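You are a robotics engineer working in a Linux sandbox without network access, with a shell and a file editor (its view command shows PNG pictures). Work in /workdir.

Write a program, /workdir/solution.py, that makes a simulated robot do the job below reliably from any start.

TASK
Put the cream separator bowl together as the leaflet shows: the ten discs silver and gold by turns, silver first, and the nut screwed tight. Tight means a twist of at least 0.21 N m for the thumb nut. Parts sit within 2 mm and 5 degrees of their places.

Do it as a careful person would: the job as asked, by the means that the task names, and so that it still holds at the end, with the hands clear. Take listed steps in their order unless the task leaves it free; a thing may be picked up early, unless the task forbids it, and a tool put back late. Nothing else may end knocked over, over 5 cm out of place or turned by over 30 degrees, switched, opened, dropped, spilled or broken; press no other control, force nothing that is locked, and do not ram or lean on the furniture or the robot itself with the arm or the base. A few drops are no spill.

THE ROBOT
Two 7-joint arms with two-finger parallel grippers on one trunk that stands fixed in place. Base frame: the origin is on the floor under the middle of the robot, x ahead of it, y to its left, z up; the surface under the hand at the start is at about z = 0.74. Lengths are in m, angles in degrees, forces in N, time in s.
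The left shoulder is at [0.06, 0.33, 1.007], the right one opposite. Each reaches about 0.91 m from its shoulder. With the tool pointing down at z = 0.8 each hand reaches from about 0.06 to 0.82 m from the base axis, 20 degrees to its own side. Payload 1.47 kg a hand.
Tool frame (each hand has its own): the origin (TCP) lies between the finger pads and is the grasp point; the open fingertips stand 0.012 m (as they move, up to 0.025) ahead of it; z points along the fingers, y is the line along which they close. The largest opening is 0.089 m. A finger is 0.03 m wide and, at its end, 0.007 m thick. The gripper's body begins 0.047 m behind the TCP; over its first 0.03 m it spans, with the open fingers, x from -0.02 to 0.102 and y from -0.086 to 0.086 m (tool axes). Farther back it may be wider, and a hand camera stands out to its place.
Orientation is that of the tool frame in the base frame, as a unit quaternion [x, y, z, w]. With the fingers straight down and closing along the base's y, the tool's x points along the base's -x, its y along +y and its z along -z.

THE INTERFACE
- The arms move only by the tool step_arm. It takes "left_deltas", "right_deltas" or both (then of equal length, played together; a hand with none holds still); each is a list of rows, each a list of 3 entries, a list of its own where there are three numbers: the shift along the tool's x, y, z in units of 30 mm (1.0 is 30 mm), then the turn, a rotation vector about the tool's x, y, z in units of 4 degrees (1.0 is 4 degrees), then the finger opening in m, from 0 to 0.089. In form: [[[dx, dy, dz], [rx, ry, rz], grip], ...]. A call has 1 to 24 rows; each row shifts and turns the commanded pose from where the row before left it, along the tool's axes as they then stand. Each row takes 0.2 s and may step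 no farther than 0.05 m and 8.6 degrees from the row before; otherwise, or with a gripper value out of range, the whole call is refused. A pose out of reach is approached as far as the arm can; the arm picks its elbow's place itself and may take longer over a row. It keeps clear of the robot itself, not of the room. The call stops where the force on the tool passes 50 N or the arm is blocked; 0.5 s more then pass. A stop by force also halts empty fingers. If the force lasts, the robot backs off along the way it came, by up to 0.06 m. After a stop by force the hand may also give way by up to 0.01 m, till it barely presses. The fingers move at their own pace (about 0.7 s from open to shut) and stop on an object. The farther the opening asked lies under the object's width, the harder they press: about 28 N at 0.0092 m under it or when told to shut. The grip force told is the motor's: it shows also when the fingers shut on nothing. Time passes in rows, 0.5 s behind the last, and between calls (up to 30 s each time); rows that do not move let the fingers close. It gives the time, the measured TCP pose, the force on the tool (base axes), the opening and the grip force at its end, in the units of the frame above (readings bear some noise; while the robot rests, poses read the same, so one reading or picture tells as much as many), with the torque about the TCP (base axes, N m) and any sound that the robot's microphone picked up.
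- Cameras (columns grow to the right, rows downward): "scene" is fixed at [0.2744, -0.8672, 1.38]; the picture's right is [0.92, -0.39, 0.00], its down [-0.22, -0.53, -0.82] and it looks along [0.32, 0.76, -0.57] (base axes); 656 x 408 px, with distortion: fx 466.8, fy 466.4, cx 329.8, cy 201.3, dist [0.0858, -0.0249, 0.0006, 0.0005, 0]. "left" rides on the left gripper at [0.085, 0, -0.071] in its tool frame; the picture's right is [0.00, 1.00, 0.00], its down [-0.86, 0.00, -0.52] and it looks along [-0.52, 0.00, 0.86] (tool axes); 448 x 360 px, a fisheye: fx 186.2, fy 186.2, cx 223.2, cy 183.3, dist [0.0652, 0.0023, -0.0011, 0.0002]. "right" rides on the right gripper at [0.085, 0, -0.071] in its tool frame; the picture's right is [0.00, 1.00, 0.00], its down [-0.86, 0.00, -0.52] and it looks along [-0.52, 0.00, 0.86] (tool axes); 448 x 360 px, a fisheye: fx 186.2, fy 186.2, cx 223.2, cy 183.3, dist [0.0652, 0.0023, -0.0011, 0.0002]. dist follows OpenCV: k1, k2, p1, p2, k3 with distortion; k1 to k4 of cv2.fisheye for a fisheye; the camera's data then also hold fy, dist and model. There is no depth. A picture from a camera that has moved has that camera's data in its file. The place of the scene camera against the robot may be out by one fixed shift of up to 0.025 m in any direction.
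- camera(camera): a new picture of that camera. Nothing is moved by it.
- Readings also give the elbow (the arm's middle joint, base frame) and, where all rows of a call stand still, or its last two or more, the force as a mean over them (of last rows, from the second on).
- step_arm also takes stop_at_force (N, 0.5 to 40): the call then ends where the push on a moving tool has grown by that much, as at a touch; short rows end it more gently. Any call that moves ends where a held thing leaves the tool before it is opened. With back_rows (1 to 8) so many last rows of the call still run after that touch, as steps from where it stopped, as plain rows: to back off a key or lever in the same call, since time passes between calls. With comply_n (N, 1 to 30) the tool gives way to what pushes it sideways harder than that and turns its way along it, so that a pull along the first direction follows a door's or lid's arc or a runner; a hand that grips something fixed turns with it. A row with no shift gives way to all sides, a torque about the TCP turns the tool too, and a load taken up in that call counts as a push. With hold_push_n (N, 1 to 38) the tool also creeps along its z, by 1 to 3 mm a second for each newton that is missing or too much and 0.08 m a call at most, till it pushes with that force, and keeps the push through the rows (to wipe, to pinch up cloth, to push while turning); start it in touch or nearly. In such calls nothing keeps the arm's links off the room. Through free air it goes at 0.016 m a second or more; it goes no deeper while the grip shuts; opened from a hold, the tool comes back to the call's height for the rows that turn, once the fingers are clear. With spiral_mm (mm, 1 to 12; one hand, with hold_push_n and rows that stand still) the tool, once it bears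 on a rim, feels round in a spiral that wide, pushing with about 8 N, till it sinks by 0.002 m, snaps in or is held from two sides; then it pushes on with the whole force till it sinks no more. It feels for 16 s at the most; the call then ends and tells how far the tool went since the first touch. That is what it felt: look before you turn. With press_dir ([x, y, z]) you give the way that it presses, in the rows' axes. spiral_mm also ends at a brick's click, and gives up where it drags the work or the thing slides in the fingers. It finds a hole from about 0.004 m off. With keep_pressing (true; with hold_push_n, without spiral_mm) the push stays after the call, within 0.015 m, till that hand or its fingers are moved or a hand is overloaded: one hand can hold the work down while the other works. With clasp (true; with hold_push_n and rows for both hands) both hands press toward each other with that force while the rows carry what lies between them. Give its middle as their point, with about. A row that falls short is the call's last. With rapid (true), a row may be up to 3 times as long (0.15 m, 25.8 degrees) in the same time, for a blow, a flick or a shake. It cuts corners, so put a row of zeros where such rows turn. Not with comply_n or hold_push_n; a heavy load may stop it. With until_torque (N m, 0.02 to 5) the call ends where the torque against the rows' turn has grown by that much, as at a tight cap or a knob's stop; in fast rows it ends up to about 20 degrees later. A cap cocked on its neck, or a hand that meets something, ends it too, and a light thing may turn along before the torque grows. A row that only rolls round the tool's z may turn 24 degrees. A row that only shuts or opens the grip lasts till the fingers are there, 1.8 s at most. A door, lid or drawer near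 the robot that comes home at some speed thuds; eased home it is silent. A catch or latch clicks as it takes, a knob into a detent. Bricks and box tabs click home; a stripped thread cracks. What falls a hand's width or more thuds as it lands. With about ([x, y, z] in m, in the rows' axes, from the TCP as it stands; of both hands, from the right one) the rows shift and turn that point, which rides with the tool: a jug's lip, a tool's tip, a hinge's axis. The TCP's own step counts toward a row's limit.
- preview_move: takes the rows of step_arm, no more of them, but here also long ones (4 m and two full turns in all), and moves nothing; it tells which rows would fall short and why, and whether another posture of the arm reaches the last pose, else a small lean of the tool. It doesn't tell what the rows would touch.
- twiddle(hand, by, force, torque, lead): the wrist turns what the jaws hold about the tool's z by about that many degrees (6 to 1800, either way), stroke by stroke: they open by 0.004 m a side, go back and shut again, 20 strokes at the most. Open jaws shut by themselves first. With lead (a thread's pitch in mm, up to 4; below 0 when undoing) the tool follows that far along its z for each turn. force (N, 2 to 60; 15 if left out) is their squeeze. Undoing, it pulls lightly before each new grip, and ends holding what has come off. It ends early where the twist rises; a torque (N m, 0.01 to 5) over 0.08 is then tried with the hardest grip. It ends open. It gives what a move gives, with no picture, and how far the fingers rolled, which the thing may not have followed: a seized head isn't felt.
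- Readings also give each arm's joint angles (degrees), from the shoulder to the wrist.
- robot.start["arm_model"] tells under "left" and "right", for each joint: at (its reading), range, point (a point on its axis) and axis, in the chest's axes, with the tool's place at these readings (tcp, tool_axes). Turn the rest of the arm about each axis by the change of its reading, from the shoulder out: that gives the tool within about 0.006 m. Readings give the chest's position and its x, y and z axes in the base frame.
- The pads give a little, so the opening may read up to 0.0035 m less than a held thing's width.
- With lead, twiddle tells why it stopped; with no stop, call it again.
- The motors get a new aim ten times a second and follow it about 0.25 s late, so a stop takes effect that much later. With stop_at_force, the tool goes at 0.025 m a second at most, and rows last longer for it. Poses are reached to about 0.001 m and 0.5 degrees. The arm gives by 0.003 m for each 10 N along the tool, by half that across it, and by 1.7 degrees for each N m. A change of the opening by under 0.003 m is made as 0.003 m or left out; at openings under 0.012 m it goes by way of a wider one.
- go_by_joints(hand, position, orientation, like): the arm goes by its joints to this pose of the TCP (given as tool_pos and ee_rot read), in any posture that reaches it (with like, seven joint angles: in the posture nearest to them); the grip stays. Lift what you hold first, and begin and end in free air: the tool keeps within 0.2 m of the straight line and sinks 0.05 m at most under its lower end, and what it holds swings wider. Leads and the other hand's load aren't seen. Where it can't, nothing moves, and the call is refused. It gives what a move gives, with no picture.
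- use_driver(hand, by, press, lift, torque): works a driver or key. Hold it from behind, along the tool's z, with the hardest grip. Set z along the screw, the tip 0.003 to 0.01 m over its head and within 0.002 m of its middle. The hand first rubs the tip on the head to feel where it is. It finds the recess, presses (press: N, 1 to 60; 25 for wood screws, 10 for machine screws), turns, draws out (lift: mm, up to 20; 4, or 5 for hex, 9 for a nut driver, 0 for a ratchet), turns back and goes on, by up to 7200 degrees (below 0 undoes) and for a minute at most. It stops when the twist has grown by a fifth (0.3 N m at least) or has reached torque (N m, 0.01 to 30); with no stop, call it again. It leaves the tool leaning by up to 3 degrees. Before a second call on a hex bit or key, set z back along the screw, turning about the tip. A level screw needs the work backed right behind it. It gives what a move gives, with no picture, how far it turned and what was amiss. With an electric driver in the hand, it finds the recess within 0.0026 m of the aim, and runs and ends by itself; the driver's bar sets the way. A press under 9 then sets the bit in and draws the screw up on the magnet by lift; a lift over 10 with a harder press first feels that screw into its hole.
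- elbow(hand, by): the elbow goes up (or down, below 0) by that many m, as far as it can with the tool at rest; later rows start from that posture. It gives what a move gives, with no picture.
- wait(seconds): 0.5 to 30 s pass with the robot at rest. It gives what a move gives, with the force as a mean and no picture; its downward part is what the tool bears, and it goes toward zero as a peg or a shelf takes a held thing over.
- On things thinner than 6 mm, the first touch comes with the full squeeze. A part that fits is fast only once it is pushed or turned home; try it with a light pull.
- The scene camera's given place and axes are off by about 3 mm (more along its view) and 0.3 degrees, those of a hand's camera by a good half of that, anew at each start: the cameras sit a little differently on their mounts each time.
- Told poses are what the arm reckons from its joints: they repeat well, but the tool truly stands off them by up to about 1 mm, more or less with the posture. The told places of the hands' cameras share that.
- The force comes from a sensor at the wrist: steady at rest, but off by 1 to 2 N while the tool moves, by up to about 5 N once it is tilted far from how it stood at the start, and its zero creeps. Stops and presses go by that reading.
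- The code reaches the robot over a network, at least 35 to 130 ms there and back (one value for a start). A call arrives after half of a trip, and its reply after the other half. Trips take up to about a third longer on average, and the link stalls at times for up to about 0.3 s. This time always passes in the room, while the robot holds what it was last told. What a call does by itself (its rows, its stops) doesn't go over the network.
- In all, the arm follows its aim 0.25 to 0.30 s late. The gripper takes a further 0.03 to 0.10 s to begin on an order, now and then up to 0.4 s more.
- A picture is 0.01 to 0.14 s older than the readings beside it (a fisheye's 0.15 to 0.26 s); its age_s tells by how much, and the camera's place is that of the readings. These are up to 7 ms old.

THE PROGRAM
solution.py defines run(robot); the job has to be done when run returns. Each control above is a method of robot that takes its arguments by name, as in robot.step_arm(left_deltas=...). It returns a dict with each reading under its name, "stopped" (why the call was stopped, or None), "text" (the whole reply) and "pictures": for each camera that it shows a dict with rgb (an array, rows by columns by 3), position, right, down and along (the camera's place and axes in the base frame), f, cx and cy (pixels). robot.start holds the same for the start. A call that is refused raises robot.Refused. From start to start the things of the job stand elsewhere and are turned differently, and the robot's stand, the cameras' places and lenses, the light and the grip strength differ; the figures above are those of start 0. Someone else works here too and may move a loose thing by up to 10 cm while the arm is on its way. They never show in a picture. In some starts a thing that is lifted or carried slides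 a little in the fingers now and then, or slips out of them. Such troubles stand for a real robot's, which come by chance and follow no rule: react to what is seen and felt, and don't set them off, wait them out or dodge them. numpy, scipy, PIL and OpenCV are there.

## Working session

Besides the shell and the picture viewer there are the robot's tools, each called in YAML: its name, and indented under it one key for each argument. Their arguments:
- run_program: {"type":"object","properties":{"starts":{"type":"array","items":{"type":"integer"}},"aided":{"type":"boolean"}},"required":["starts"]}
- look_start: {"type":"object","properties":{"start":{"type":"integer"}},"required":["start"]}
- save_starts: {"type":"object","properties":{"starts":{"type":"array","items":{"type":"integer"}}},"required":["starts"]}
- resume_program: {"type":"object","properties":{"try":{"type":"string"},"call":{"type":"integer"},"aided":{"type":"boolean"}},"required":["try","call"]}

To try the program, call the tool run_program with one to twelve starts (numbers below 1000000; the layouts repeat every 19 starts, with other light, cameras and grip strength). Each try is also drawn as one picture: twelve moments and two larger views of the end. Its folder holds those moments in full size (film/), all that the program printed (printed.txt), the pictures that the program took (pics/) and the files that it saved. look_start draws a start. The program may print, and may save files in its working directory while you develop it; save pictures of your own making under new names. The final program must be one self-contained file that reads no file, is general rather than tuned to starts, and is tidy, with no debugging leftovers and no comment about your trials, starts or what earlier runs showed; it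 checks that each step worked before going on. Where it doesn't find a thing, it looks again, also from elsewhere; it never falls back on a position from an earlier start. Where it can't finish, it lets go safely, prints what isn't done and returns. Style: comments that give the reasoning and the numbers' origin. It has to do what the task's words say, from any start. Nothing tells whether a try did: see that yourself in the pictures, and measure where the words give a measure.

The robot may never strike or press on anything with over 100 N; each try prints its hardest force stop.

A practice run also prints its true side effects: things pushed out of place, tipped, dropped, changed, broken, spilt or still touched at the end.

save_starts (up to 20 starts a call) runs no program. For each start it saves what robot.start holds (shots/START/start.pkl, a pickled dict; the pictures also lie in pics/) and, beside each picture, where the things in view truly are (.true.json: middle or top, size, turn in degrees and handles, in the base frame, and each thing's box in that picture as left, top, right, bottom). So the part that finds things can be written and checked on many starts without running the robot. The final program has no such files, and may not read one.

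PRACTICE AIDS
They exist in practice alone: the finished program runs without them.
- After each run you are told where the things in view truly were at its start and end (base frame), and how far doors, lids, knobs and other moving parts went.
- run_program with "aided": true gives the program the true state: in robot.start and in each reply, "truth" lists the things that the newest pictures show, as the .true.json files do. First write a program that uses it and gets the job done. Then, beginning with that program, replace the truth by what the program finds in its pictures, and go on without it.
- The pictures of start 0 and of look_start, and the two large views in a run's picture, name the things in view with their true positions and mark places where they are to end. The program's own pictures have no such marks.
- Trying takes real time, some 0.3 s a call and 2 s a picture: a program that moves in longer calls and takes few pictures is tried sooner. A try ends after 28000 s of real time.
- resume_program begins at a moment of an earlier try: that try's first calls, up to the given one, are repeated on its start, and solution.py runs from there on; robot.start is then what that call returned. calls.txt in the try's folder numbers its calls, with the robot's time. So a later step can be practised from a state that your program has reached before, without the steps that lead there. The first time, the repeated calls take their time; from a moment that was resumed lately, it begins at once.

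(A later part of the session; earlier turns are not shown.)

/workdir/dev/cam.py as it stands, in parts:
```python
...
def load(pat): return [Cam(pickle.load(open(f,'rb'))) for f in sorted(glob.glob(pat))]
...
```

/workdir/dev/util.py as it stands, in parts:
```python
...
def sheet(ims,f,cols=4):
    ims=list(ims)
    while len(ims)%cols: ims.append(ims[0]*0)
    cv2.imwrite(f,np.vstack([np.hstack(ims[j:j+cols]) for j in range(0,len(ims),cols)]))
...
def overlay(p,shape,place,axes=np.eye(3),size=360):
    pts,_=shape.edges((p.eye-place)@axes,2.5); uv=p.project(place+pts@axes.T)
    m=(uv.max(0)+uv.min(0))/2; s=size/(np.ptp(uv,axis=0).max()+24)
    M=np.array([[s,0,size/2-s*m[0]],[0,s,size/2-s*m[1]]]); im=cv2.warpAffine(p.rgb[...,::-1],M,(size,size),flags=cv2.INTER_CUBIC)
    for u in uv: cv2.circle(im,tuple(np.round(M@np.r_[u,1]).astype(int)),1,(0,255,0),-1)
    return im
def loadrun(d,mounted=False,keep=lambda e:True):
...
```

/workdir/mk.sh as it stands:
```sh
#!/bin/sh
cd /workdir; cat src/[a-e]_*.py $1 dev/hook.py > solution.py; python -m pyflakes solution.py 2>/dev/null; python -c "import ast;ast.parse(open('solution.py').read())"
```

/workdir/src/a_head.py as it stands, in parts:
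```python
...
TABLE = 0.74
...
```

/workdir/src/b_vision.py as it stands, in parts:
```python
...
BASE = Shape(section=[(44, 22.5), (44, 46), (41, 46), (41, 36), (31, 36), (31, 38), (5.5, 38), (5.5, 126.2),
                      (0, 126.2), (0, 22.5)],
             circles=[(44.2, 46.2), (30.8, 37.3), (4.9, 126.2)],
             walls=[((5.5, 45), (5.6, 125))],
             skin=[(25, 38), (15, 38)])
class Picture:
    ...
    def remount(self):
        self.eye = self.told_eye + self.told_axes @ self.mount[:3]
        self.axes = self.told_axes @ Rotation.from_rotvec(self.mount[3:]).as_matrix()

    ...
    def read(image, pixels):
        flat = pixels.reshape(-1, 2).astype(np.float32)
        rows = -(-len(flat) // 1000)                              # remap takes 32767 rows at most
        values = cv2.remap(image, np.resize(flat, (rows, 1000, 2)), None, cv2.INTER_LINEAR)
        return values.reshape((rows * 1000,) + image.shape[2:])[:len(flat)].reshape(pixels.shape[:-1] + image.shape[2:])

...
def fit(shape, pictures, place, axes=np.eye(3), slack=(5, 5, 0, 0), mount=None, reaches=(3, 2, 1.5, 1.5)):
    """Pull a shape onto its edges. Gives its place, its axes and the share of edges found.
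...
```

```bash
cd /workdir && cat src/e_job.py dev/hook.py dev/util.py dev/t3.py
```

```text
class GiveUp(Exception):
    """The job can't go on; the message says why."""


class Held:
    """A part in the fingers, with its foot and axes in the tool frame."""

    def __init__(self, thing, arm):
        self.kind = thing.kind
        self.place, self.axes = (thing.place - arm.at) @ arm.axes, arm.axes.T @ thing.axes

    def point(self, height):
        return self.place + self.axes[:, 2] * height

    def thing(self, at, axes):
        return Thing(self.kind, at + axes @ self.place, axes @ self.axes, 1.0)

    def upright(self, axes):
        """The tool axes nearest to these with which the part stands upright."""
        return Rotation.align_vectors([UP], [axes @ self.axes[:, 2]])[0].as_matrix() @ axes


def crowding(room):
    """A cost that grows as any of the hand's boxes comes within 25 mm of something."""
    return np.sum((1 - room / 0.025).clip(0) ** 2) + 100 * np.sum((1 - room / 0.003).clip(0))


class Job:
    HOVER = 0.075            # over a grasp: the fingertips are clear, and the part is in mid-picture
    SQUEEZE = 0.010          # so far under a part's width the jaws press with their full 28 N
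    TOUCH = 4                # N; the wrist's reading wanders by 2 N while it moves

    def __init__(self, robot):
        self.robot = robot
        self.arms = [Arm(robot, "left"), Arm(robot, "right")]
        self.table = Table()
        self.spindle = {}                                         # as each arm's own joints reckon it
        self.held = None
        self.todo = list(LEAFLET_ORDER)

    # Getting about

    def usual_yaw(self, arm):
        """The camera on the outer side, away from the spindle and the other arm."""
        return -85 * arm.sign

    def room_along(self, poses, opening, obstacles):
        room = 1.0
        for at, axes in poses:
            room = min(room, clearances(at, axes, opening, obstacles).min())
            if self.held:
                load, shape = self.held.thing(at, axes), self.held.kind.shape
                off = (obstacles - load.point(shape.height / 2)) @ load.axes
                out = np.c_[np.hypot(off[:, 0], off[:, 1]) - shape.radius, np.abs(off[:, 2]) - shape.height / 2]
                room = min(room, np.linalg.norm(out.clip(0), axis=1).min())
        return room

    def travel(self, arm, at, axes, grip=None):
        """Up, across and down again, by the lowest way that keeps 12 mm from everything."""
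        obstacles, ways = self.table.obstacles(), []
        lowest = max(arm.aim[2], at[2])
        nearer = np.array([0.45, (arm.aim[1] + at[1]) / 2])
        for z in np.arange(lowest, max(lowest, 1.02) + 0.001, 0.02):
            for corners in ([], [(nearer, arm.aim_axes), (nearer, axes)]):
                way = [(np.r_[xy, z], to) for xy, to in [(arm.aim[:2], arm.aim_axes)] + corners + [(at[:2], axes)]]
                poses = [pose for start, end in zip(way, way[1:]) for pose in arm.path(start, end, np.linspace(0, 1, 25))]
                room = self.room_along(poses, max(arm.grip, grip or 0), obstacles)
                ways.append((min(room, 0.012), -len(corners) * 0.03 - z, way))
            if ways[-2][0] == 0.012:
                break
        room, _, way = max(ways, key=lambda way: way[:2])
        if room < 0.012: dbg("   tight way", room)
        for to, to_axes in way + [(at, axes)]:
            if np.linalg.norm(to - arm.aim) > 0.001 or not np.allclose(to_axes, arm.aim_axes, atol=0.01):
                if not arm.move(to, to_axes, grip=grip, pace=0.03 if self.held else 0.045):
                    return False
        return True

    def park(self, arm):
        home = np.array([0.44, 0.38 * arm.sign, 0.96])
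        self.travel(arm, home, attitude(self.usual_yaw(arm)), grip=0.089)
        # The arm picks its own elbow, and over many moves the upper arm can wind toward its stops.
        if abs(arm.joints[2]) > 55:
            dbg("   unwind", arm.joints)
            arm.move(home + 0.07 * UP)
            arm.unwind(home + 0.07 * UP, self.usual_yaw(arm))

    # Looking

    def survey(self, shift=0.0):
        """Pictures of the whole table from above the leaflet's top, five by each hand."""
        pictures = []
        for arm in self.arms:
            arm.move(np.r_[arm.aim[:2], 1.03], grip=0.089)
            own = []
            for x, y in ((0.42, 0.4), (0.64, 0.4), (0.62, 0.2), (0.48, 0.0), (0.42, 0.2)):
                arm.move([x - shift, (y + shift) * arm.sign, 1.03], attitude(-75 * arm.sign), pace=0.045)
                own.append(arm.look())
            arm.move([0.42, 0.4 * arm.sign, 1.03], pace=0.045)
            # Most of what lies in the table's plane is bare table.
            plane = slab((0, 0, 0), np.arange(0.32, 0.7, 0.01), np.arange(-0.6, 0.6, 0.01), 0.0)
            arm.table_tone[:] = np.median(np.vstack([
                tone(picture.read(picture.rgb, picture.project(plane)))[picture.read(picture.free, picture.project(plane)) > 0.99]
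                for picture in own]), axis=0)
            pictures += own
        return pictures

    def gauge(self, arm):
        """Turn the hand round the spindle: what circles in the pictures is the spindle's offset,
        what stays is the camera's own error."""
        place = self.table.base
        for _ in range(2):
            yaws = arm.bearing(place) + np.array([315, 225, 135, 45])[::arm.sign]
            arm.move(np.r_[place[:2], 1.0], attitude(yaws[0]))
            pictures = []
            for yaw in yaws[1:].tolist() + yaws[:1].tolist():
                arm.move(np.r_[place[:2], SPINDLE_TIP + 0.04], attitude(yaw))
                pictures.append(arm.look())
            arm.move(np.r_[place[:2], 1.0])
            place, _, likeness = fit(BASE, pictures, place, mount=arm.mount, reaches=(6, 5, 4, 3, 2, 1.5, 1.5))
            dbg("gauge", arm.side, place, likeness, arm.mount[:3] * 1000, np.degrees(arm.mount[3:]))
            if likeness > 0.45:
                self.spindle[arm] = place
                arm.move([0.42, 0.4 * arm.sign, 1.0], attitude(self.usual_yaw(arm)), pace=0.045)
                return
        raise GiveUp("the spindle can't be made out")

    def prepare(self):
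        for arm in self.arms:
            arm.unwind([0.42, 0.4 * arm.sign, 1.03], -75 * arm.sign)
        pictures = self.survey()
        if not self.table.find_landmarks(pictures):
            pictures += self.survey(shift=0.07)
            if not self.table.find_landmarks(pictures):
                raise GiveUp("the base or the leaflet isn't found")
        for arm in self.arms:
            self.gauge(arm)
        for picture in pictures:
            picture.remount()
        self.table.base = np.mean(list(self.spindle.values()), axis=0)
        self.table.take_stock(pictures, self.todo)

    def look_round(self, shift=0.0):
        for arm in self.arms:
            self.park(arm)
        self.table.take_stock(self.survey(shift), self.todo)

    def spot(self, thing, pictures, slack):
        """Measure a part afresh near where it was; None if it isn't there."""
        shape = thing.kind.shape
        _, place = search(shape, pictures, thing.place[2], thing.place - 0.016, thing.place + 0.016, 0.002, thing.axes)[0]
        place, axes, likeness = fit(shape, pictures, place, thing.axes, slack)
        seen = hue(shape, pictures, place, axes)
        dbg("  spot", thing.kind.name, place, "moved", np.round((place - thing.place) * 1000, 1), likeness, seen, colour(shape, pictures, place, axes).round(2), truly(thing.kind.name, place))
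        if likeness > 0.42 and seen == thing.kind.hue:
            return Thing(thing.kind, place, axes, likeness)
        return None

    # Picking up

    def grasp_pose(self, thing, axes):
        kind = thing.kind
        below = min(kind.below, thing.point(kind.hold)[2] - TABLE - 0.5 * MM)
        return thing.point(kind.hold) - axes[:, 2] * (fingertip(kind.width) - below)

    def plan_grasp(self, thing, shunned=()):
        """The arm and the tool axes that leave most room, leaning only as far as reach demands."""
        obstacles, plans = self.table.obstacles(but=thing), []
        for arm in self.arms:
            far_side = (thing.place[1] - self.table.base[1]) * arm.sign < 0
            for lean in (0, 8, 16, 24, 32):
                for yaw in range(0, 360, 15):
                    axes = attitude(yaw, lean)
                    at = self.grasp_pose(thing, axes)
                    if arm.reaches(at, axes) and arm.reaches(np.r_[at[:2], 0.96], axes):
                        cost = 0.5 * far_side + 0.04 * lean + 0.002 * abs((yaw - self.usual_yaw(arm) + 180) % 360 - 180)
                        cost += sum(3 for other in shunned if abs(other[:, 1] @ axes[:, 1]) > 0.9)
                        plans.append((cost, arm, at, axes))
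        best = None
        for cost, arm, at, axes in sorted(plans, key=lambda plan: plan[0]):
            if best is None or cost < best[0]:
                cost += crowding(np.min([clearances(at + z * UP, axes, thing.kind.width + 0.016, obstacles)
                                         for z in (0, 0.03, 0.06)], axis=0))
                if best is None or cost < best[0]:
                    best = cost, arm, axes
        return best

    def pick(self, thing, shunned):
        """Take a part; gives the arm that holds it, or None if the table needs another look."""
        kind = thing.kind
        plan = self.plan_grasp(thing, shunned)
        if plan is None:
            raise GiveUp(f"the {kind.name} is out of reach")
        cost, arm, axes = plan
        at, wide = self.grasp_pose(thing, axes), kind.width + 0.016
        dbg("pick", kind.name, arm.side, "yaw", round(arm.yaw(at, axes)), "lean", round(np.degrees(np.arccos(-axes[2, 2]))), "cost", round(cost, 2))
        for other in self.arms:
            if other is not arm:
                self.park(other)
        if not self.travel(arm, at + self.HOVER * UP, axes, grip=max(wide, 0.06)):
            return None
        pictures = [arm.look()]
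        seen = self.spot(thing, pictures, (5, 5, 0.5, 0))
        if seen is None or np.linalg.norm(seen.place - thing.place) > 0.008:
            return None
        at = self.grasp_pose(seen, axes)
        arm.move(at + 0.035 * UP, grip=wide)
        if not arm.move(at, pace=0.005, touch=self.TOUCH):
            shunned.append(axes)
            arm.shift(self.HOVER * UP)
            return None
        # Look once more with the part between the fingers: it may have been moved meanwhile.
        arm.settle(at)
        close = self.spot(seen, [arm.look()], (3, 3, 0.3, 0))
        if close is None or np.linalg.norm(close.place - seen.place) > 0.005:
            arm.shift(self.HOVER * UP)
            return None
        arm.settle(self.grasp_pose(close, axes))
        arm.jaws(kind.width - self.SQUEEZE)
        dbg("  grip", arm.opening, arm.force)
        if abs(arm.opening - kind.width) > 0.004:
            arm.jaws(wide)
            arm.shift(self.HOVER * UP)
            return None
        self.table.things.remove(thing)
        self.held = Held(close, arm)
        self.held.place[1] = 0                                    # the jaws have centred it
        return arm

    def holds(self, arm):
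        """Shutting on nothing, the jaws reach the opening they were told."""
        return arm.opening > self.held.kind.width - 0.004

    def check_held(self, arm):
        """See how the part lies in the fingers now."""
        was = self.held.thing(arm.at, arm.axes)
        picture = arm.look()
        was = self.held.thing(arm.at, arm.axes)
        place, axes, likeness = fit(was.kind.shape, [picture], was.place, was.axes, (3, 3, 2, 3), reaches=(5, 3, 2, 1.5, 1.5))
        dbg("  held", np.round((place - was.place) @ arm.axes * 1000, 1), "tilt", np.round(np.degrees(axes[:, 2] - was.axes[:, 2]) @ arm.axes, 1), likeness, arm.opening, truly(was.kind.name, place))
        return Thing(was.kind, place, axes, likeness)

    # Putting in place

    def plan_release(self, arm, foot):
        """Tool axes that hold the part upright on the spindle with most room; only the yaw is free."""
        obstacles, plans = self.table.obstacles(), []
        level, now = self.held.upright(arm.aim_axes), arm.yaw(arm.aim, arm.aim_axes)
        for change in range(-180, 180, 10):
            axes = turn("z", change) @ level
            at = np.r_[self.spindle[arm][:2], foot] - axes @ self.held.place
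            if arm.reaches(at, axes) and arm.reaches(at + 0.1 * UP, axes):
                room = np.min([clearances(at + z * UP, axes, arm.opening + 0.016, obstacles) for z in (0, 0.04, 0.08)], axis=0)
                plans.append((crowding(room) + 0.003 * abs(arm.yaw(at, axes) - now), change, axes))
        if not plans:
            raise GiveUp("the spindle is out of reach")
        return min(plans, key=lambda plan: plan[:2])[2]

    def over_spindle(self, arm, axes, foot):
        return np.r_[self.spindle[arm][:2], foot] - axes @ self.held.place

    def thread(self, arm, seat):
        """Carry the held part to the spindle and lower it. Tells whether it got down."""
        kind, spindle = self.held.kind, self.spindle[arm]
        axes = self.plan_release(arm, seat)
        release = seat
        if kind.shape is DISC:
            # The palm would meet the spindle's tip, and the pads the disc below, before a disc is
            # home; by then its hole is on the carrier's tube, which guides it the last few mm.
            palm = (self.held.place[2] + 0.047 - 0.0055 * abs(axes[2, 0])) / -axes[2, 2] - 0.011 * abs(axes[2, 0])
            release = max(SPINDLE_TIP + 0.003 - palm, seat + kind.below - kind.hold)
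        arm.shift(0.03 * UP, pace=0.01)
        if not self.holds(arm):
            return False
        self.check_held(arm)
        if not self.travel(arm, self.over_spindle(arm, axes, SPINDLE_TIP + 0.014), axes) or not self.holds(arm):
            return False
        self.check_held(arm)
        entry = SPINDLE_TIP + 0.003 - kind.hole
        arm.move(self.over_spindle(arm, axes, entry), pace=0.005, touch=self.TOUCH)
        arm.settle(np.r_[spindle[:2], entry + kind.hole], self.held.point(kind.hole))
        foot = lambda: self.held.thing(arm.at, arm.axes).place[2]
        if kind.shape is DISC:
            free = arm.shift((release - foot()) * UP, pace=0.005, touch=self.TOUCH)
        else:
            if kind is THUMB_NUT: release = SPINDLE_TIP - 0.005
            free = arm.shift((release + 0.003 - foot()) * UP, pace=0.005, touch=self.TOUCH)
            if free:
                arm.shift(-0.007 * UP, pace=0.001, touch=self.TOUCH)
        dbg("  down", free, "foot-release", round((foot() - release) * 1000, 1), arm.force, arm.opening)
        return free and self.holds(arm)

    def let_go(self, arm, seat):
        kind = self.held.kind
        arm.jaws(kind.width + 0.014)
        self.held = None
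        expected = np.r_[self.spindle[arm][:2], seat]
        picture = arm.look()
        place, axes, likeness = fit(kind.shape, [picture], expected, slack=(0.5, 0.5, 3, 2))
        dbg("  seated", kind.name, np.round((place - expected) * 1000, 1), np.round(np.degrees(axes[:2, 2]), 1), likeness, colour(kind.shape, [picture], place).round(2), truly(kind.name, expected))
        self.table.built.append(Thing(kind, expected, np.eye(3), likeness))
        if kind is not THUMB_NUT:
            arm.move(np.r_[arm.aim[:2], max(arm.aim[2], SPINDLE_TIP + 0.042)], pace=0.02)

    # The ring

    def pinch_pose(self, centre, axes, side):
        """The ring goes oval in a grip across it, so its wall is pinched, with one corner of the
        leaning fingers: their whole width would straighten it and wouldn't fit in the bowl."""
        corner = np.array([-0.015, 0, fingertip(0.006)])
        ahead = unit(axes[:, 0] * [1, 1, 0])
        return centre + side * 0.036 * axes[:, 1] - 0.0018 * ahead - RUBBER_RING.below * UP - axes @ corner

    def fit_ring(self, ring):
        centre = ring.point(RUBBER_RING.hold)
        arm = self.arms[0] if centre[1] > self.table.base[1] + 0.03 else self.arms[1]
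        obstacles = self.table.obstacles(but=ring)
        axes = attitude(self.usual_yaw(arm))
        self.travel(arm, np.r_[centre[:2], 0.9] + 0.03 * axes[:, 0] * -1, axes, grip=0.089)
        picture = arm.look()
        seen = self.spot(ring, [picture], (5, 5, 0.5, 0))
        if seen is None:
            return False
        centre = seen.point(RUBBER_RING.hold)
        rest, sureness = Mosaic([picture]).find(RAILS, (*(centre[:2] - 0.008), 0), (*(centre[:2] + 0.008), 180), (0.002, 0.002, 3))
        dbg("  rest", rest, sureness, (rest[:2] - centre[:2]) @ turn("z", rest[2])[:2, :2] * 1000)
        plans = []
        for hand in self.arms:
            for yaw in rest[2] + np.array([0, 180]):
                for lean in (35, 40, 45):
                    for side in (-1, 1):
                        axes = attitude(yaw, lean)
                        at = self.pinch_pose(centre, axes, side)
                        if hand.reaches(at, axes) and hand.reaches(at + 0.14 * UP, axes):
                            room = np.min([clearances(at + z * UP, axes, 0.016, obstacles) for z in (0, 0.04, 0.08, 0.12)], axis=0)
                            plans.append((crowding(room) + 0.02 * abs(lean - 40) + 0.3 * (hand is not arm), hand, axes, side, lean, room.min()))
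        cost, hand, axes, side, lean, room = min(plans, key=lambda plan: plan[0])
        dbg("  ring plan", cost, hand.side, side, lean, room, round(hand.yaw(centre, axes)))
        if hand is not arm:
            self.park(arm)
        arm = hand
        at = self.pinch_pose(centre, axes, side)
        if not self.travel(arm, at + 0.04 * UP, axes, grip=0.016):
            return False
        seen = self.spot(seen, [arm.look()], (3, 3, 0.5, 0))
        if seen is None:
            return False
        at = self.pinch_pose(seen.point(RUBBER_RING.hold), axes, side)
        arm.move(at + 0.012 * UP)
        arm.settle(at + 0.012 * UP)
        if not arm.move(at, pace=0.003, touch=self.TOUCH):
            return False
        arm.settle(at)
        arm.jaws(0)
        dbg("  grip", arm.opening, arm.force)
        self.table.things.remove(ring)
        self.held = Held(seen, arm)
        arm.shift(0.03 * UP, pace=0.01)
        self.check_held(arm)
        drop = TABLE + 0.046 + RUBBER_RING.below - RUBBER_RING.hold
        axes = self.plan_release(arm, drop)
        if not self.travel(arm, self.over_spindle(arm, axes, SPINDLE_TIP + 0.016), axes) or not self.holds(arm):
            return False
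        self.check_held(arm)
        arm.move(self.over_spindle(arm, axes, drop + 0.012), pace=0.005, touch=self.TOUCH)
        arm.settle(np.r_[self.spindle[arm][:2], drop + 0.012], self.held.place)
        self.check_held(arm)
        arm.shift(-0.016 * UP, pace=0.002, touch=3)
        dbg("  down", self.held.thing(arm.at, arm.axes).place[2] - drop, arm.force)
        arm.shift(1.5 * MM * UP)
        self.let_go(arm, RUBBER_RING.seat)
        return True

    # The nut

    def screw(self, arm):
        spindle = self.spindle[arm]
        axes = attitude(arm.bearing(spindle) + 180)
        nut = Thing(THUMB_NUT, np.r_[spindle[:2], SPINDLE_TIP - 0.005], np.eye(3), 1.0)
        arm.shift(0.04 * UP)
        arm.move(self.grasp_pose(nut, axes) + 0.04 * UP, axes)
        nut = self.spot(nut, [arm.look()], (1, 1, 3, 2)) or nut
        at = self.grasp_pose(Thing(THUMB_NUT, np.r_[spindle[:2], nut.place[2]], np.eye(3), 1.0), axes)
        arm.move(at, pace=0.005, touch=self.TOUCH)
        arm.settle(at)
        for _ in range(4):
            reply = arm.read(self.robot.twiddle(hand=arm.side, by=1440, force=20, torque=0.32, lead=2))
            arm.aim_here()
            arm.grip = float(arm.opening)
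            if reply["stopped"]:
                break
        picture = arm.look()
        expected = np.r_[spindle[:2], THUMB_NUT.seat]
        place, axes, likeness = fit(NUT, [picture], expected, slack=(0.5, 0.5, 3, 2))
        dbg("  nut", np.round((place - expected) * 1000, 1), likeness, truly("thumb nut", expected))
        arm.shift(0.05 * UP)

    # The whole job

    def seat(self, kind):
        return kind.seat + DISC_PITCH * sum(thing.kind.shape is DISC for thing in self.table.built) * (kind.shape is DISC)

    def put_on(self, kind):
        shunned = []
        for attempt in range(4):
            things = [thing for thing in self.table.things if thing.kind is kind]
            if things:
                thing = min(things, key=lambda thing: np.linalg.norm(thing.place - self.table.base))
                if kind is RUBBER_RING:
                    if self.fit_ring(thing):
                        return
                else:
                    arm = self.pick(thing, shunned)
                    if arm and self.thread(arm, self.seat(kind)):
                        self.let_go(arm, self.seat(kind) if kind is not THUMB_NUT else SPINDLE_TIP - 0.005)
                        if kind is THUMB_NUT:
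                            self.screw(arm)
                        return
            if self.held:
                arm = min(self.arms, key=lambda arm: arm.grip)
                if self.holds(arm):
                    raise GiveUp("stuck")
                dbg("LOST", kind.name)
                self.held = None
                arm.shift(0.02 * UP)
            self.look_round(0.03 * attempt)
            for t in _TRUTH["now"]: dbg("    T", t["name"], t["centre"], t["tilt"], t["foot_top_z"]) if t["name"] == kind.name else 0
        raise GiveUp(f"the {kind.name} couldn't be put on")

    def work(self):
        self.prepare()
        while self.todo:
            _STAGE[0] = self.todo[0].name
            self.put_on(self.todo[0])
            self.todo.pop(0)
        for arm in self.arms:
            self.park(arm)


def run(robot):
    job = Job(robot)
    try:
        job.work()
    except (GiveUp, robot.Refused) as reason:
        print(f"Not done: {reason}. Still to go on: {', '.join(kind.name for kind in job.todo)}.")


# ---------------------------------------------------------------- development only
import pickle as _pk, sys as _sys, traceback as _tb, time as _time
_LOG = []
_F = open("log.txt", "w")
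_T = [0.0]
_N = [0]
_TRUTH = {}
def dbg(*a):
    print(f"[{_N[0]:4d} {_T[0]:6.1f}]", *[np.round(x, 4) if isinstance(x, (np.ndarray, float)) else x for x in a], file=_F, flush=True)
_read = Arm.read
def _r(self, reply):
    _T[0] = reply["t"]; _N[0] += 1
    if reply.get("truth") is not None: _TRUTH["now"] = reply["truth"]
    _read(self, reply)
    ex = [l for l in reply["text"].split("\n") if not l.startswith(("t:", "left", "right", "chest", "stopped"))]
    if (ex or reply["stopped"]) and reply["t"] > 0: dbg("   <", self.side, reply["stopped"], [e[:150] for e in ex], self.at, self.force, self.opening)
    return reply
Arm.read = _r
_N[0] = -2
_look = Arm.look
class _Spy:
    def __init__(s, r): s.r = r
    def __getattr__(s, k): return getattr(s.r, k)
    def camera(s, **kw):
        o = s.r.camera(**kw); _N[0] += 1
        if o.get("truth") is not None: _TRUTH["now"] = o["truth"]
        return o
def _l(self):
    p = _look(self)
    _LOG.append(dict(tag=_sys._getframe(1).f_code.co_name, cam=self.side, tool=p.tool, opening=float(self.opening), mount=self.mount.copy(),
                     told=p.told_eye, truth=_TRUTH.get("now"), t=_T[0], n=_N[0], tone=self.table_tone.copy(), stage=_STAGE[0]))
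    p.n = _N[0]
    return p
Arm.look = _l
_STAGE = [""]
def truly(name, near):
    T = [t for t in _TRUTH.get("now") or [] if t["name"] == name]
    if not T: return None
    t = min(T, key=lambda t: np.linalg.norm(np.array(t["centre"]) - near - [0, 0, t["size"][2] / 2]))
    return f"TRUE d={np.round((np.r_[t['centre'][:2], t['foot_top_z'][0]] - near) * 1000, 1)} tilt={t['tilt']}"
_run = run
def run(robot):
    t0 = _time.process_time()
    try:
        _run(_Spy(robot))
    except Exception:
        dbg(_tb.format_exc()); print("CRASH", _tb.format_exc()[-300:])
    dbg("cpu", _time.process_time() - t0)
    _pk.dump(_LOG, open("log.pkl", "wb"))
import sys,glob,json,pickle,time,os
src=''.join(open(f).read() for f in sorted(glob.glob('/workdir/src/[a-e]_*.py')))
exec(compile(src,'SRC','exec'))
def dbg(*a): print(*[np.round(x,4) if isinstance(x,(np.ndarray,float)) else x for x in a])
def truly(*a): return ''
def _sm(s,m): s.mount=m; s.remount()
Picture.set_mount=_sm
def pic(f,mount=np.zeros(6)):
    r=pickle.load(open(f,'rb')); h=r['cam']; p=Picture(r,r[h+'_pose'],r[h+'_width'],mount); p.rec=r; p.hand=h; p.file=f
    return p
def truth(k):
    T={}
    for f in glob.glob(f'/workdir/shots/{k%19}/pics/*.true.json'):
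        for t in json.load(open(f))['things']: T[(t['name'],tuple(t['centre']))]=t
    return list(T.values())
def sheet(ims,f,cols=4):
    ims=list(ims)
    while len(ims)%cols: ims.append(ims[0]*0)
    cv2.imwrite(f,np.vstack([np.hstack(ims[j:j+cols]) for j in range(0,len(ims),cols)]))
def maskview(p):
    im=p.rgb[...,::-1].copy(); im=np.clip(im*1.0+30,0,255).astype(np.uint8)
    c,_=cv2.findContours(p.free.astype(np.uint8),cv2.RETR_LIST,cv2.CHAIN_APPROX_NONE); cv2.drawContours(im,c,-1,(0,255,0),1); return im
def settone(P):
    for h in('left','right'):
        g=np.stack(np.meshgrid(np.arange(.32,.7,.01),np.arange(-.6,.6,.01),[.74]),-1).reshape(-1,3); v=[]
        for p in P:
            if p.hand==h: u=p.project(g); u=u[p.read(p.free,u)>.99]; v.append(tone(p.read(p.rgb,u)))
        for p in P:
            if p.hand==h: p.table_tone=np.median(np.vstack(v),0)
def overlay(p,shape,place,axes=np.eye(3),size=360):
    pts,_=shape.edges((p.eye-place)@axes,2.5); uv=p.project(place+pts@axes.T)
    m=(uv.max(0)+uv.min(0))/2; s=size/(np.ptp(uv,axis=0).max()+24)
    M=np.array([[s,0,size/2-s*m[0]],[0,s,size/2-s*m[1]]]); im=cv2.warpAffine(p.rgb[...,::-1],M,(size,size),flags=cv2.INTER_CUBIC)
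    for u in uv: cv2.circle(im,tuple(np.round(M@np.r_[u,1]).astype(int)),1,(0,255,0),-1)
    return im
def loadrun(d,mounted=False,keep=lambda e:True):
    L=pickle.load(open(d+'/log.pkl','rb')); P=[]; J={}
    for f in sorted(glob.glob(d+'/pics/*.json')):
        if 'true' in f or 'scene' in f: continue
        j=json.load(open(f)); J.setdefault((f.split('_')[-1][:-5],tuple(j['position'])),[]).append((f,j))
    for e in L:
        c=J[(e['cam'],tuple(np.round(e['told'],4).tolist()))]; f,j=c.pop(0) if len(c)>1 else c[0]
        if not keep(e): continue
        j=dict(j); j['rgb']=cv2.imread(f[:-5]+'.png')[...,::-1].copy()
        p=Picture(j,e['tool'],e['opening'],e['mount'] if mounted else np.zeros(6)); p.e=e; p.hand=e['cam']; p.table_tone=e['tone']; p.file=f[:-5]+'.png'; P.append(p)
    return P
exec(open('dev/util.py').read())
dbg=lambda *a:None
for d in sys.argv[1:]:
    s=int(d.split('start')[1]); T=truth(s)
    P=loadrun(d)[:10] if os.path.exists(d+'/log.pkl') else [pic(f) for f in sorted(glob.glob(d+'/snap_00*_s.pkl'))]
    settone(P); t0=time.process_time(); W=Table(); ok=W.find_landmarks(P); W.take_stock(P,LEAFLET_ORDER); out={}
    for th in W.things:
        t=min([t for t in T if t['name']==th.kind.name] or [dict(centre=[0,0],foot_top_z=[0])],key=lambda t:np.hypot(*(t['centre'][:2]-th.place[:2]))); e=np.linalg.norm(np.r_[t['centre'][:2],t['foot_top_z'][0]]-th.place)
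        out.setdefault(th.kind.name[:4],[]).append(f'{th.likeness:.2f}/{e*1000:.0f}')
    print(s,len(W.things),' '.join(k+' '+','.join(v if len(v)==1 else [v[-1]]) for k,v in sorted(out.items())),round(time.process_time()-t0))
```

```bash
cd /workdir && ./mk.sh; ls runs | tail -3
```

```text
015_start34
015_start36
015_start37
```

run_program:
  starts: [38]
  aided: true

```text
start 38: the program ran to its end; ended at 610 s after 340 calls; force stops 0; side effects: none; picture: runs/016_start38/film.png
truly, at the start (base frame, m): rubber ring middle [0.648, -0.135, 0.757], turned -98.0 degrees; disc carrier middle [0.801, 0.147, 0.769], turned 79.0 degrees; silver disc middle [0.522, 0.203, 0.771], turned -77.0 degrees; gold disc middle [0.477, -0.272, 0.771], turned -109.0 degrees; silver disc middle [0.541, 0.12, 0.771], turned -77.0 degrees; gold disc middle [0.448, -0.353, 0.771], turned -109.0 degrees; silver disc middle [0.56, 0.036, 0.771], turned -77.0 degrees; gold disc middle [0.42, -0.434, 0.771], turned -109.0 degrees; silver disc middle [0.604, 0.222, 0.771], turned -77.0 degrees; gold disc middle [0.556, -0.299, 0.771], turned -109.0 degrees; silver disc middle [0.623, 0.138, 0.771], turned -77.0 degrees; gold disc middle [0.528, -0.38, 0.771], turned -109.0 degrees; necked disc middle [0.642, 0.054, 0.777], turned -77.0 degrees; bowl hood middle [0.737, -0.457, 0.775], turned 84.0 degrees; thumb nut middle [0.644, -0.323, 0.747], turned 18.0 degrees; peg board middle [0.582, 0.129, 0.763], turned -77.0 degrees
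truly, at the end (base frame, m): rubber ring middle [0.648, -0.135, 0.757], turned -98.0 degrees; disc carrier middle [0.801, 0.147, 0.769], turned 79.0 degrees; silver disc middle [0.522, 0.203, 0.771], turned -77.0 degrees; gold disc middle [0.477, -0.272, 0.771], turned -109.0 degrees; silver disc middle [0.541, 0.12, 0.771], turned -77.0 degrees; gold disc middle [0.448, -0.353, 0.771], turned -109.0 degrees; silver disc middle [0.56, 0.036, 0.771], turned -77.0 degrees; gold disc middle [0.42, -0.434, 0.771], turned -109.0 degrees; silver disc middle [0.604, 0.222, 0.771], turned -77.0 degrees; gold disc middle [0.556, -0.299, 0.771], turned -109.0 degrees; silver disc middle [0.623, 0.138, 0.771], turned -77.0 degrees; gold disc middle [0.528, -0.38, 0.771], turned -109.0 degrees; necked disc middle [0.642, 0.054, 0.777], turned -77.0 degrees; bowl hood middle [0.737, -0.457, 0.775], turned 84.0 degrees; thumb nut middle [0.644, -0.323, 0.747], turned 18.0 degrees; peg board middle [0.488, -0.367, 0.763], turned -109.0 degrees
Not done: the rubber ring couldn't be put on. Still to go on: rubber ring, disc carrier, silver disc, gold disc, silver disc, gold disc, silver disc, gold disc, silver disc, gold disc, silver disc, gold disc, necked disc, bowl hood, thumb nut.
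```

```bash
cd /workdir && cut -c1-220 runs/016_start38/log.txt | head -70
```

```text
[  36   45.6] landmarks 0.5269 [ 0.508 -0.098  0.74 ] [ 0.7149 -0.1222 -0.8067] 0.9986
[  52   87.0] gauge left [ 0.5089 -0.0988  0.74  ] 0.6302 [ 0.7135  2.3379 -6.8897] [-0.0327  0.0914  0.0507]
[  69  124.0] gauge right [ 0.5081 -0.1002  0.74  ] 0.6565 [ 0.2945  1.9657 -8.2138] [-0.2139  0.1137  0.0673]
[  70  127.2]   stock gold disc [ 0.4168 -0.4336  0.7703] 0.883
[  70  127.2]   stock thumb nut [ 0.6403 -0.3231  0.7459] 0.8442
[  70  127.2]   stock gold disc [ 0.5242 -0.3802  0.7693] 0.8238
[  70  127.2]   stock gold disc [ 0.5524 -0.2993  0.7693] 0.819
[  70  127.2]   stock gold disc [ 0.4449 -0.3527  0.7702] 0.8148
[  70  127.2]   stock gold disc [ 0.4733 -0.2718  0.7704] 0.805
[  70  127.2]   stock rubber ring [ 0.6456 -0.1352  0.7612] 0.7806
[  70  127.2]   stock silver disc [0.6012 0.2242 0.7708] 0.745
[  70  127.2]   stock silver disc [0.6207 0.1393 0.7678] 0.7206
[  70  127.2]   stock silver disc [0.5192 0.2055 0.7712] 0.7177
[  70  127.2]   stock necked disc [0.6398 0.0537 0.7643] 0.6979
[  70  127.2]   stock bowl hood [ 0.7335 -0.4568  0.7443] 0.687
[  70  127.2]   stock silver disc [0.5388 0.1207 0.7675] 0.6767
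[  70  127.2]   stock silver disc [0.5576 0.0358 0.7671] 0.6303
[  70  127.2]   stock disc carrier [0.798  0.1497 0.7481] 0.5987
[  70  127.2]   board [  0.5802   0.129  102.25  ] 0.665
[  70  127.2]   board [ 0.4845 -0.3654 70.6875] 0.7243
[  74  160.4]   spot rubber ring [ 0.6462 -0.1358  0.7623] moved [ 0.6 -0.6  1.1] 0.9016 red [-0.3   0.74 -0.05] TRUE d=[ 1.8  0.8 -6.3] tilt=0
[  74  160.4]   rest [ 0.6448 -0.1459 81.8491] 0.9226 [-10.1703   0.011 ]
[  74  160.4]   ring plan 0.0 right -1 40 0.0274 262
[  79  172.6]   spot rubber ring [ 0.6462 -0.1382  0.7628] moved [-0.  -2.4  0.5] 0.9137 red [-0.64  0.73 -0.04] TRUE d=[ 1.8  3.2 -6.8] tilt=0
[  92  185.0]   grip 0.0 [ 0.  -0.1 -0.1]
[  95  187.5]   held [ 0.2  2.3 -1.8] tilt [-0.  -2.3  0. ] 0.2444 0.0 TRUE d=[ -0.1   4.  -38.9] tilt=0
[  97  193.4] LOST rubber ring
[ 104  209.3]    unwind [-147.4   20.4  143.4  134.4  -13.7   62.7   99. ]
[ 140  250.0]   stock gold disc [ 0.4169 -0.4337  0.7703] 0.8817
[ 140  250.0]   stock thumb nut [ 0.6403 -0.3233  0.7458] 0.8639
[ 140  250.0]   stock gold disc [ 0.4449 -0.3528  0.7701] 0.823
[ 140  250.0]   stock gold disc [ 0.5242 -0.3803  0.769 ] 0.8202
[ 140  250.0]   stock gold disc [ 0.5523 -0.2994  0.7689] 0.8115
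[ 140  250.0]   stock gold disc [ 0.4732 -0.272   0.7703] 0.8088
[ 140  250.0]   stock rubber ring [ 0.6455 -0.1353  0.7612] 0.7822
[ 140  250.0]   stock silver disc [0.519  0.2057 0.7712] 0.7482
[ 140  250.0]   stock silver disc [0.601  0.2243 0.7705] 0.745
[ 140  250.0]   stock silver disc [0.6205 0.1396 0.768 ] 0.7313
[ 140  250.0]   stock necked disc [0.6397 0.0538 0.7643] 0.7002
[ 140  250.0]   stock bowl hood [ 0.7334 -0.4569  0.7443] 0.68
[ 140  250.0]   stock silver disc [0.5386 0.1212 0.7678] 0.6707
[ 140  250.0]   stock silver disc [0.5575 0.036  0.7669] 0.6233
[ 140  250.0]   stock disc carrier [0.798  0.1498 0.7479] 0.6049
[ 140  250.0]   board [  0.5802   0.1288 102.1667] 0.6875
[ 140  250.0]   board [ 0.4845 -0.3655 70.6875] 0.7302
[ 140  250.0]     T rubber ring [0.648, -0.135, 0.757] 0 [0.756, 0.759]
[ 144  282.5]   spot rubber ring [ 0.6458 -0.1359  0.7622] moved [ 0.3 -0.6  1. ] 0.8999 red [-0.37  0.74 -0.05] TRUE d=[ 2.2  0.9 -6.2] tilt=0
[ 144  282.5]   rest [ 0.6442 -0.1461 81.6885] 0.9076 [-10.3013   0.2015]
[ 144  282.5]   ring plan 0.0 right -1 40 0.0273 262
[ 149  294.6]   spot rubber ring [ 0.646  -0.1382  0.7627] moved [ 0.1 -2.4  0.5] 0.9168 red [-0.7   0.73 -0.03] TRUE d=[ 2.   3.2 -6.7] tilt=0
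[ 162  306.8]   grip 0.0 [0.  0.1 0.3]
[ 165  309.3]   held [ 0.6  2.7 -1.8] tilt [ 0.3 -2.8  0.3] 0.2716 0.0 TRUE d=[ -0.2   4.6 -39.2] tilt=0
[ 167  315.2] LOST rubber ring
[ 174  331.5]    unwind [-144.    21.2  140.4  134.2  -15.2   63.3  100.4]
[ 210  372.6]   stock gold disc [ 0.4168 -0.4335  0.7697] 0.8722
[ 210  372.6]   stock thumb nut [ 0.6402 -0.3233  0.7448] 0.8287
[ 210  372.6]   stock gold disc [ 0.5244 -0.3803  0.7688] 0.808
[ 210  372.6]   stock gold disc [ 0.5526 -0.2992  0.7683] 0.7986
[ 210  372.6]   stock gold disc [ 0.4451 -0.3527  0.7703] 0.7923
[ 210  372.6]   stock rubber ring [ 0.6458 -0.1353  0.7612] 0.7821
[ 210  372.6]   stock gold disc [ 0.4733 -0.2718  0.7702] 0.7811
[ 210  372.6]   stock silver disc [0.601  0.2243 0.771 ] 0.7111
[ 210  372.6]   stock silver disc [0.5191 0.2057 0.7712] 0.7105
[ 210  372.6]   stock silver disc [0.6211 0.1396 0.7677] 0.6998
[ 210  372.6]   stock bowl hood [ 0.7335 -0.4568  0.7444] 0.672
[ 210  372.6]   stock silver disc [0.539  0.1211 0.7677] 0.6491
[ 210  372.6]   stock necked disc [0.64   0.0541 0.7641] 0.639
[ 210  372.6]   stock disc carrier [0.7979 0.1498 0.748 ] 0.6192
[ 210  372.6]   stock silver disc [0.558  0.0361 0.767 ] 0.6124
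[ 210  372.6]   board [  0.5795   0.1296 102.5769] 0.6431
```

```bash
cd /workdir && cat > dev/t4.py <<'E'
exec(open('dev/util.py').read())
d=sys.argv[1]
P=loadrun(d,keep=lambda e:e['tag']=='gauge')
ims=[]
for h in('left','right'):
    Q=[p for p in P if p.hand==h][:4]
    m=np.zeros(6)
    for p in Q: p.set_mount(m)
    print([ (np.round(p.tool[0],4), p.e['opening']) for p in Q])
    place=np.r_[Q[0].tool[0][:2],TABLE]
    for p in Q: ims.append(overlay(p,BASE,place))
    for reaches in [(6,5,4,3,2,1.5,1.5),(4,3,2,1.5,1.5),(3,2,1.5,1.5)]:
        m[:]=0
        for p in Q: p.remount()
        pl,_,l=fit(BASE,Q,place,mount=m,reaches=reaches); print(h,pl,l,m[:3]*1000,np.degrees(m[3:]))
    for p in Q: ims.append(overlay(p,BASE,pl))
sheet(ims,'v/g.png')
E
python dev/t4.py runs/016_start38
```

```text
[(array([ 0.5079, -0.0983,  0.9062]), 0.0888), (array([ 0.508 , -0.0984,  0.9062]), 0.0888), (array([ 0.5079, -0.0982,  0.9067]), 0.0888), (array([ 0.5081, -0.0983,  0.9064]), 0.0888)]
left [ 0.50886271 -0.09876369  0.74      ] 0.6301682353627898 [ 0.6934983   2.293323   -6.84963352] [-0.04240732  0.09809933  0.05477003]
left [ 0.50885482 -0.09875027  0.74      ] 0.6321884895653404 [ 0.66638069  1.75547286 -6.46026669] [-0.15563161  0.10443207  0.05920653]
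left [ 0.50882041 -0.09876337  0.74      ] 0.6698766565590435 [0.48108632 0.03955793 1.13592322] [0.15328856 0.14397182 0.08168197]
[(array([ 0.5082, -0.0982,  0.9065]), 0.0888), (array([ 0.5082, -0.0972,  0.9065]), 0.0888), (array([ 0.5083, -0.0983,  0.9063]), 0.0888), (array([ 0.5083, -0.098 ,  0.9063]), 0.0888)]
right [ 0.50807612 -0.10016965  0.74      ] 0.6565168983392237 [ 0.32074435  1.9351477  -8.20696417] [-0.22041748  0.10843462  0.0642791 ]
right [ 0.50806457 -0.10016331  0.74      ] 0.6571382195695954 [ 0.31765408  1.85850706 -8.1290372 ] [-0.23550986  0.10721908  0.06317334]
right [ 0.50810874 -0.10012356  0.74      ] 0.706257625154155 [ 0.34118738  0.70634317 -1.5946757 ] [0.11329614 0.0721708  0.03965309]
```

View /workdir/v/g.png

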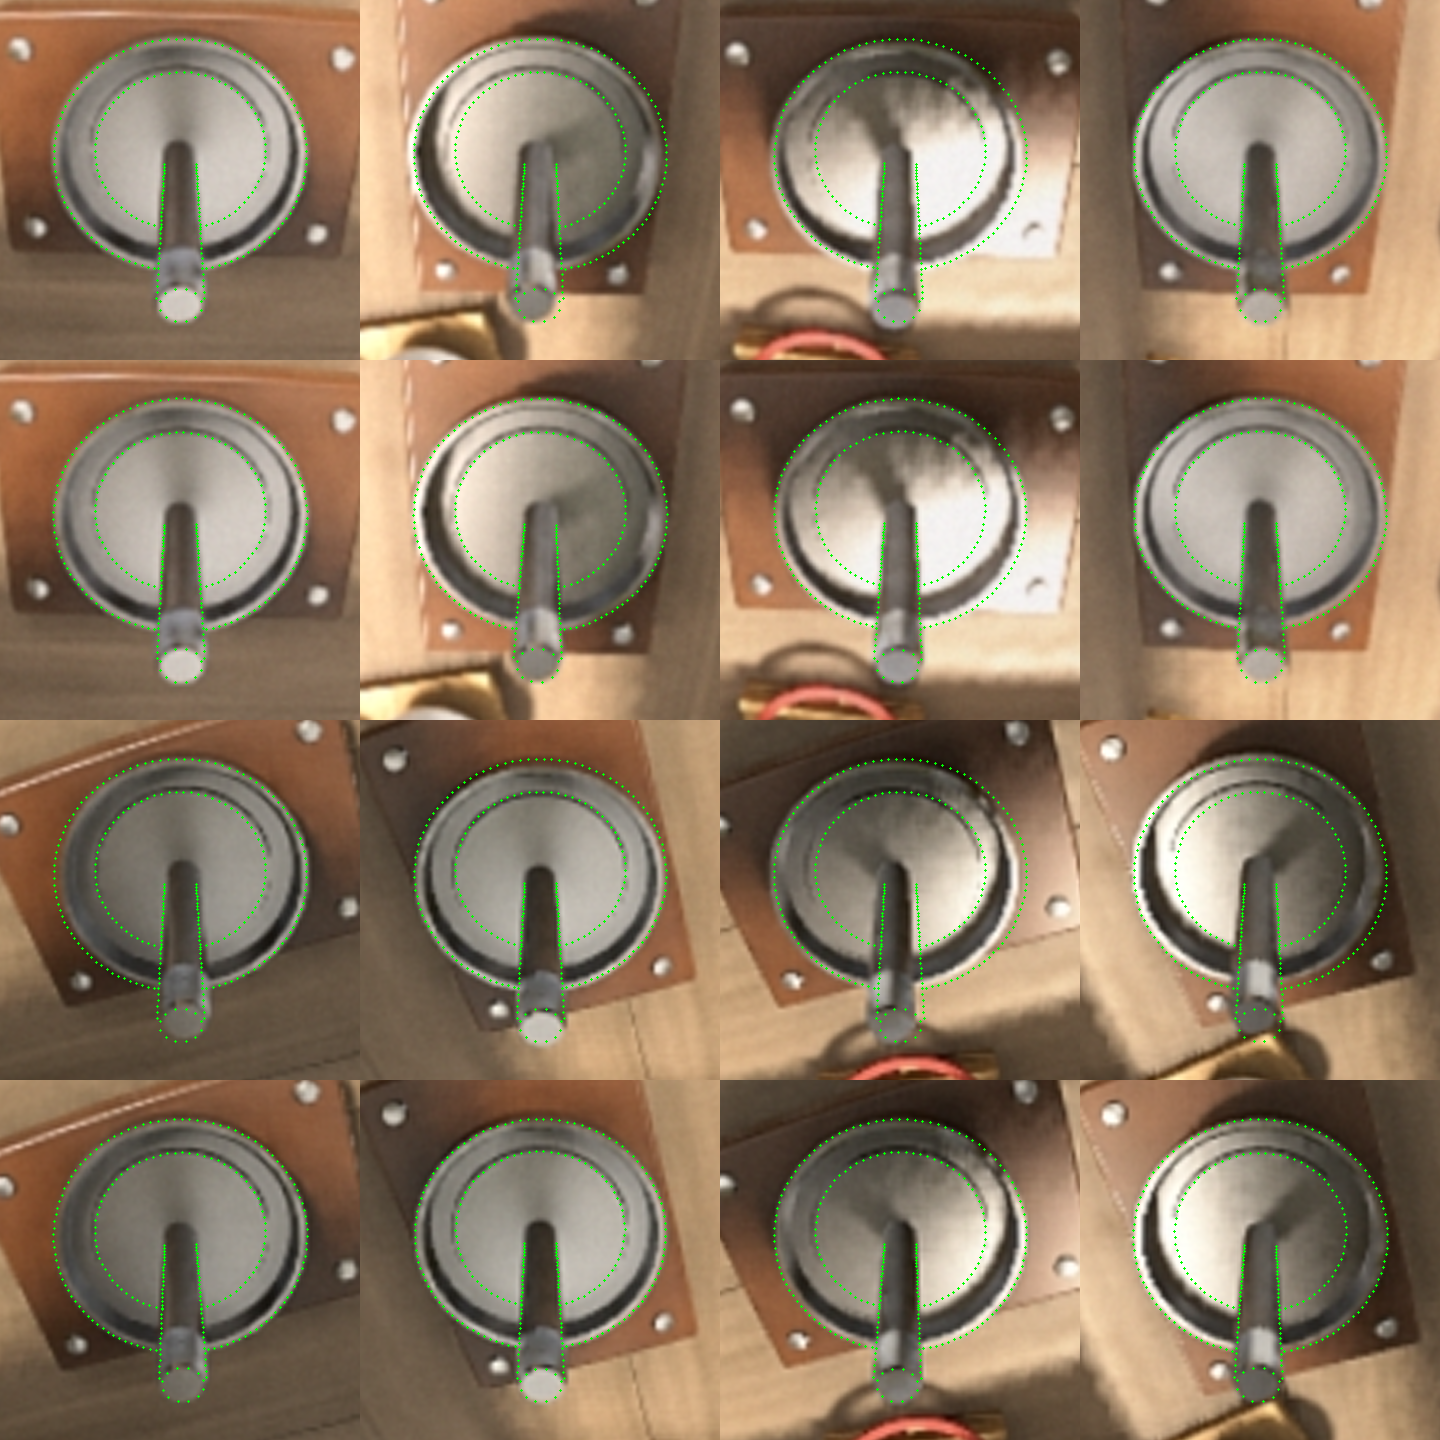

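```bash
cd /workdir && ls runs/015_start30 | head; python - <<'E'
import pickle
L=pickle.load(open('/workdir/runs/015_start30/log.pkl','rb'))
print([e['tag'] for e in L])
print([ (e['tool'][0].round(3)) for e in L[10:20]])
E
cat dev/e10.py
```

```text
calls.txt
film
film.png
log.pkl
log.txt
pics
printed.txt
solution.py
['run', 'run', 'run', 'run', 'run', 'run', 'run', 'run', 'run', 'run', 'run', 'run', 'run', 'run', 'run', 'run', 'run', 'run', 'run', 'run', 'run', 'run', 'run', 'run']
[array([0.608, 0.052, 0.905]), array([0.608, 0.052, 0.905]), array([0.608, 0.052, 0.905]), array([0.608, 0.052, 0.905]), array([0.451, 0.187, 0.86 ]), array([0.451, 0.187, 0.86 ]), array([0.623, 0.349, 0.84 ]), array([0.623, 0.349, 0.84 ]), array([0.608, 0.052, 0.905]), array([0.608, 0.052, 0.905])]
def run(robot):
    arms=[Arm(robot,'left'),Arm(robot,'right')]; P=[]
    for a in arms: a.unwind([0.42,0.40*a.sign,1.03],-80*a.sign)
    for a in arms:
        for x,y in ((0.42,0.40),(0.64,0.40),(0.62,0.20),(0.42,0.2),(0.48,0.0)):
            a.move([x,y*a.sign,1.03]); P.append(a.look())
        a.move([0.42,0.40*a.sign,1.03])
    base=search(BASE,P,TABLE,(0.3,-0.3),(0.8,0.3),0.004)[0]; dbg(base); base=base[1]
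    T=robot.start['truth']
    for a in arms:
        b=a.bearing(base); Q=[]
        rels=(315,225,135,45)[::a.sign]
        a.move(np.r_[base[:2],0.97],attitude(b+rels[0]))
        for rel in rels:
            a.move(np.r_[base[:2],0.905],attitude(b+rel)); Q.append(a.look())
        a.move(np.r_[base[:2],0.97])
        todo=[('disc carrier',0.86),('necked disc',0.85),('silver disc',0.84)] if a.sign>0 else [('bowl hood',0.87),('thumb nut',0.82),('gold disc',0.84),('rubber ring',0.90)]
        for nm,z in todo:
            c=[t['centre'] for e in _LOG[:10] for t in e['truth'] if t['name']==nm]
            if not c: continue
            c=np.array(max(c,key=lambda c:abs(c[1])-c[0]) if nm[-6:] in('r disc','d disc') and nm[0]!='n' else c[0])
            if not a.reaches(np.r_[c[:2],0.95],attitude(a.bearing(c)+180)) or c[0]>0.74: continue
            _STAGE[0]=nm
            for yaw in (-50*a.sign,-110*a.sign)[::-1] if nm!='rubber ring' else (110,70):
                if yaw in(-110*a.sign,): a.move(np.r_[c[:2],0.95],attitude(yaw))
                a.move(np.r_[c[:2],z],attitude(yaw)); a.look()
            a.move(np.r_[c[:2],0.95])
        _STAGE[0]=''
        a.move([0.42,0.40*a.sign,1.0],attitude(-80*a.sign))
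```

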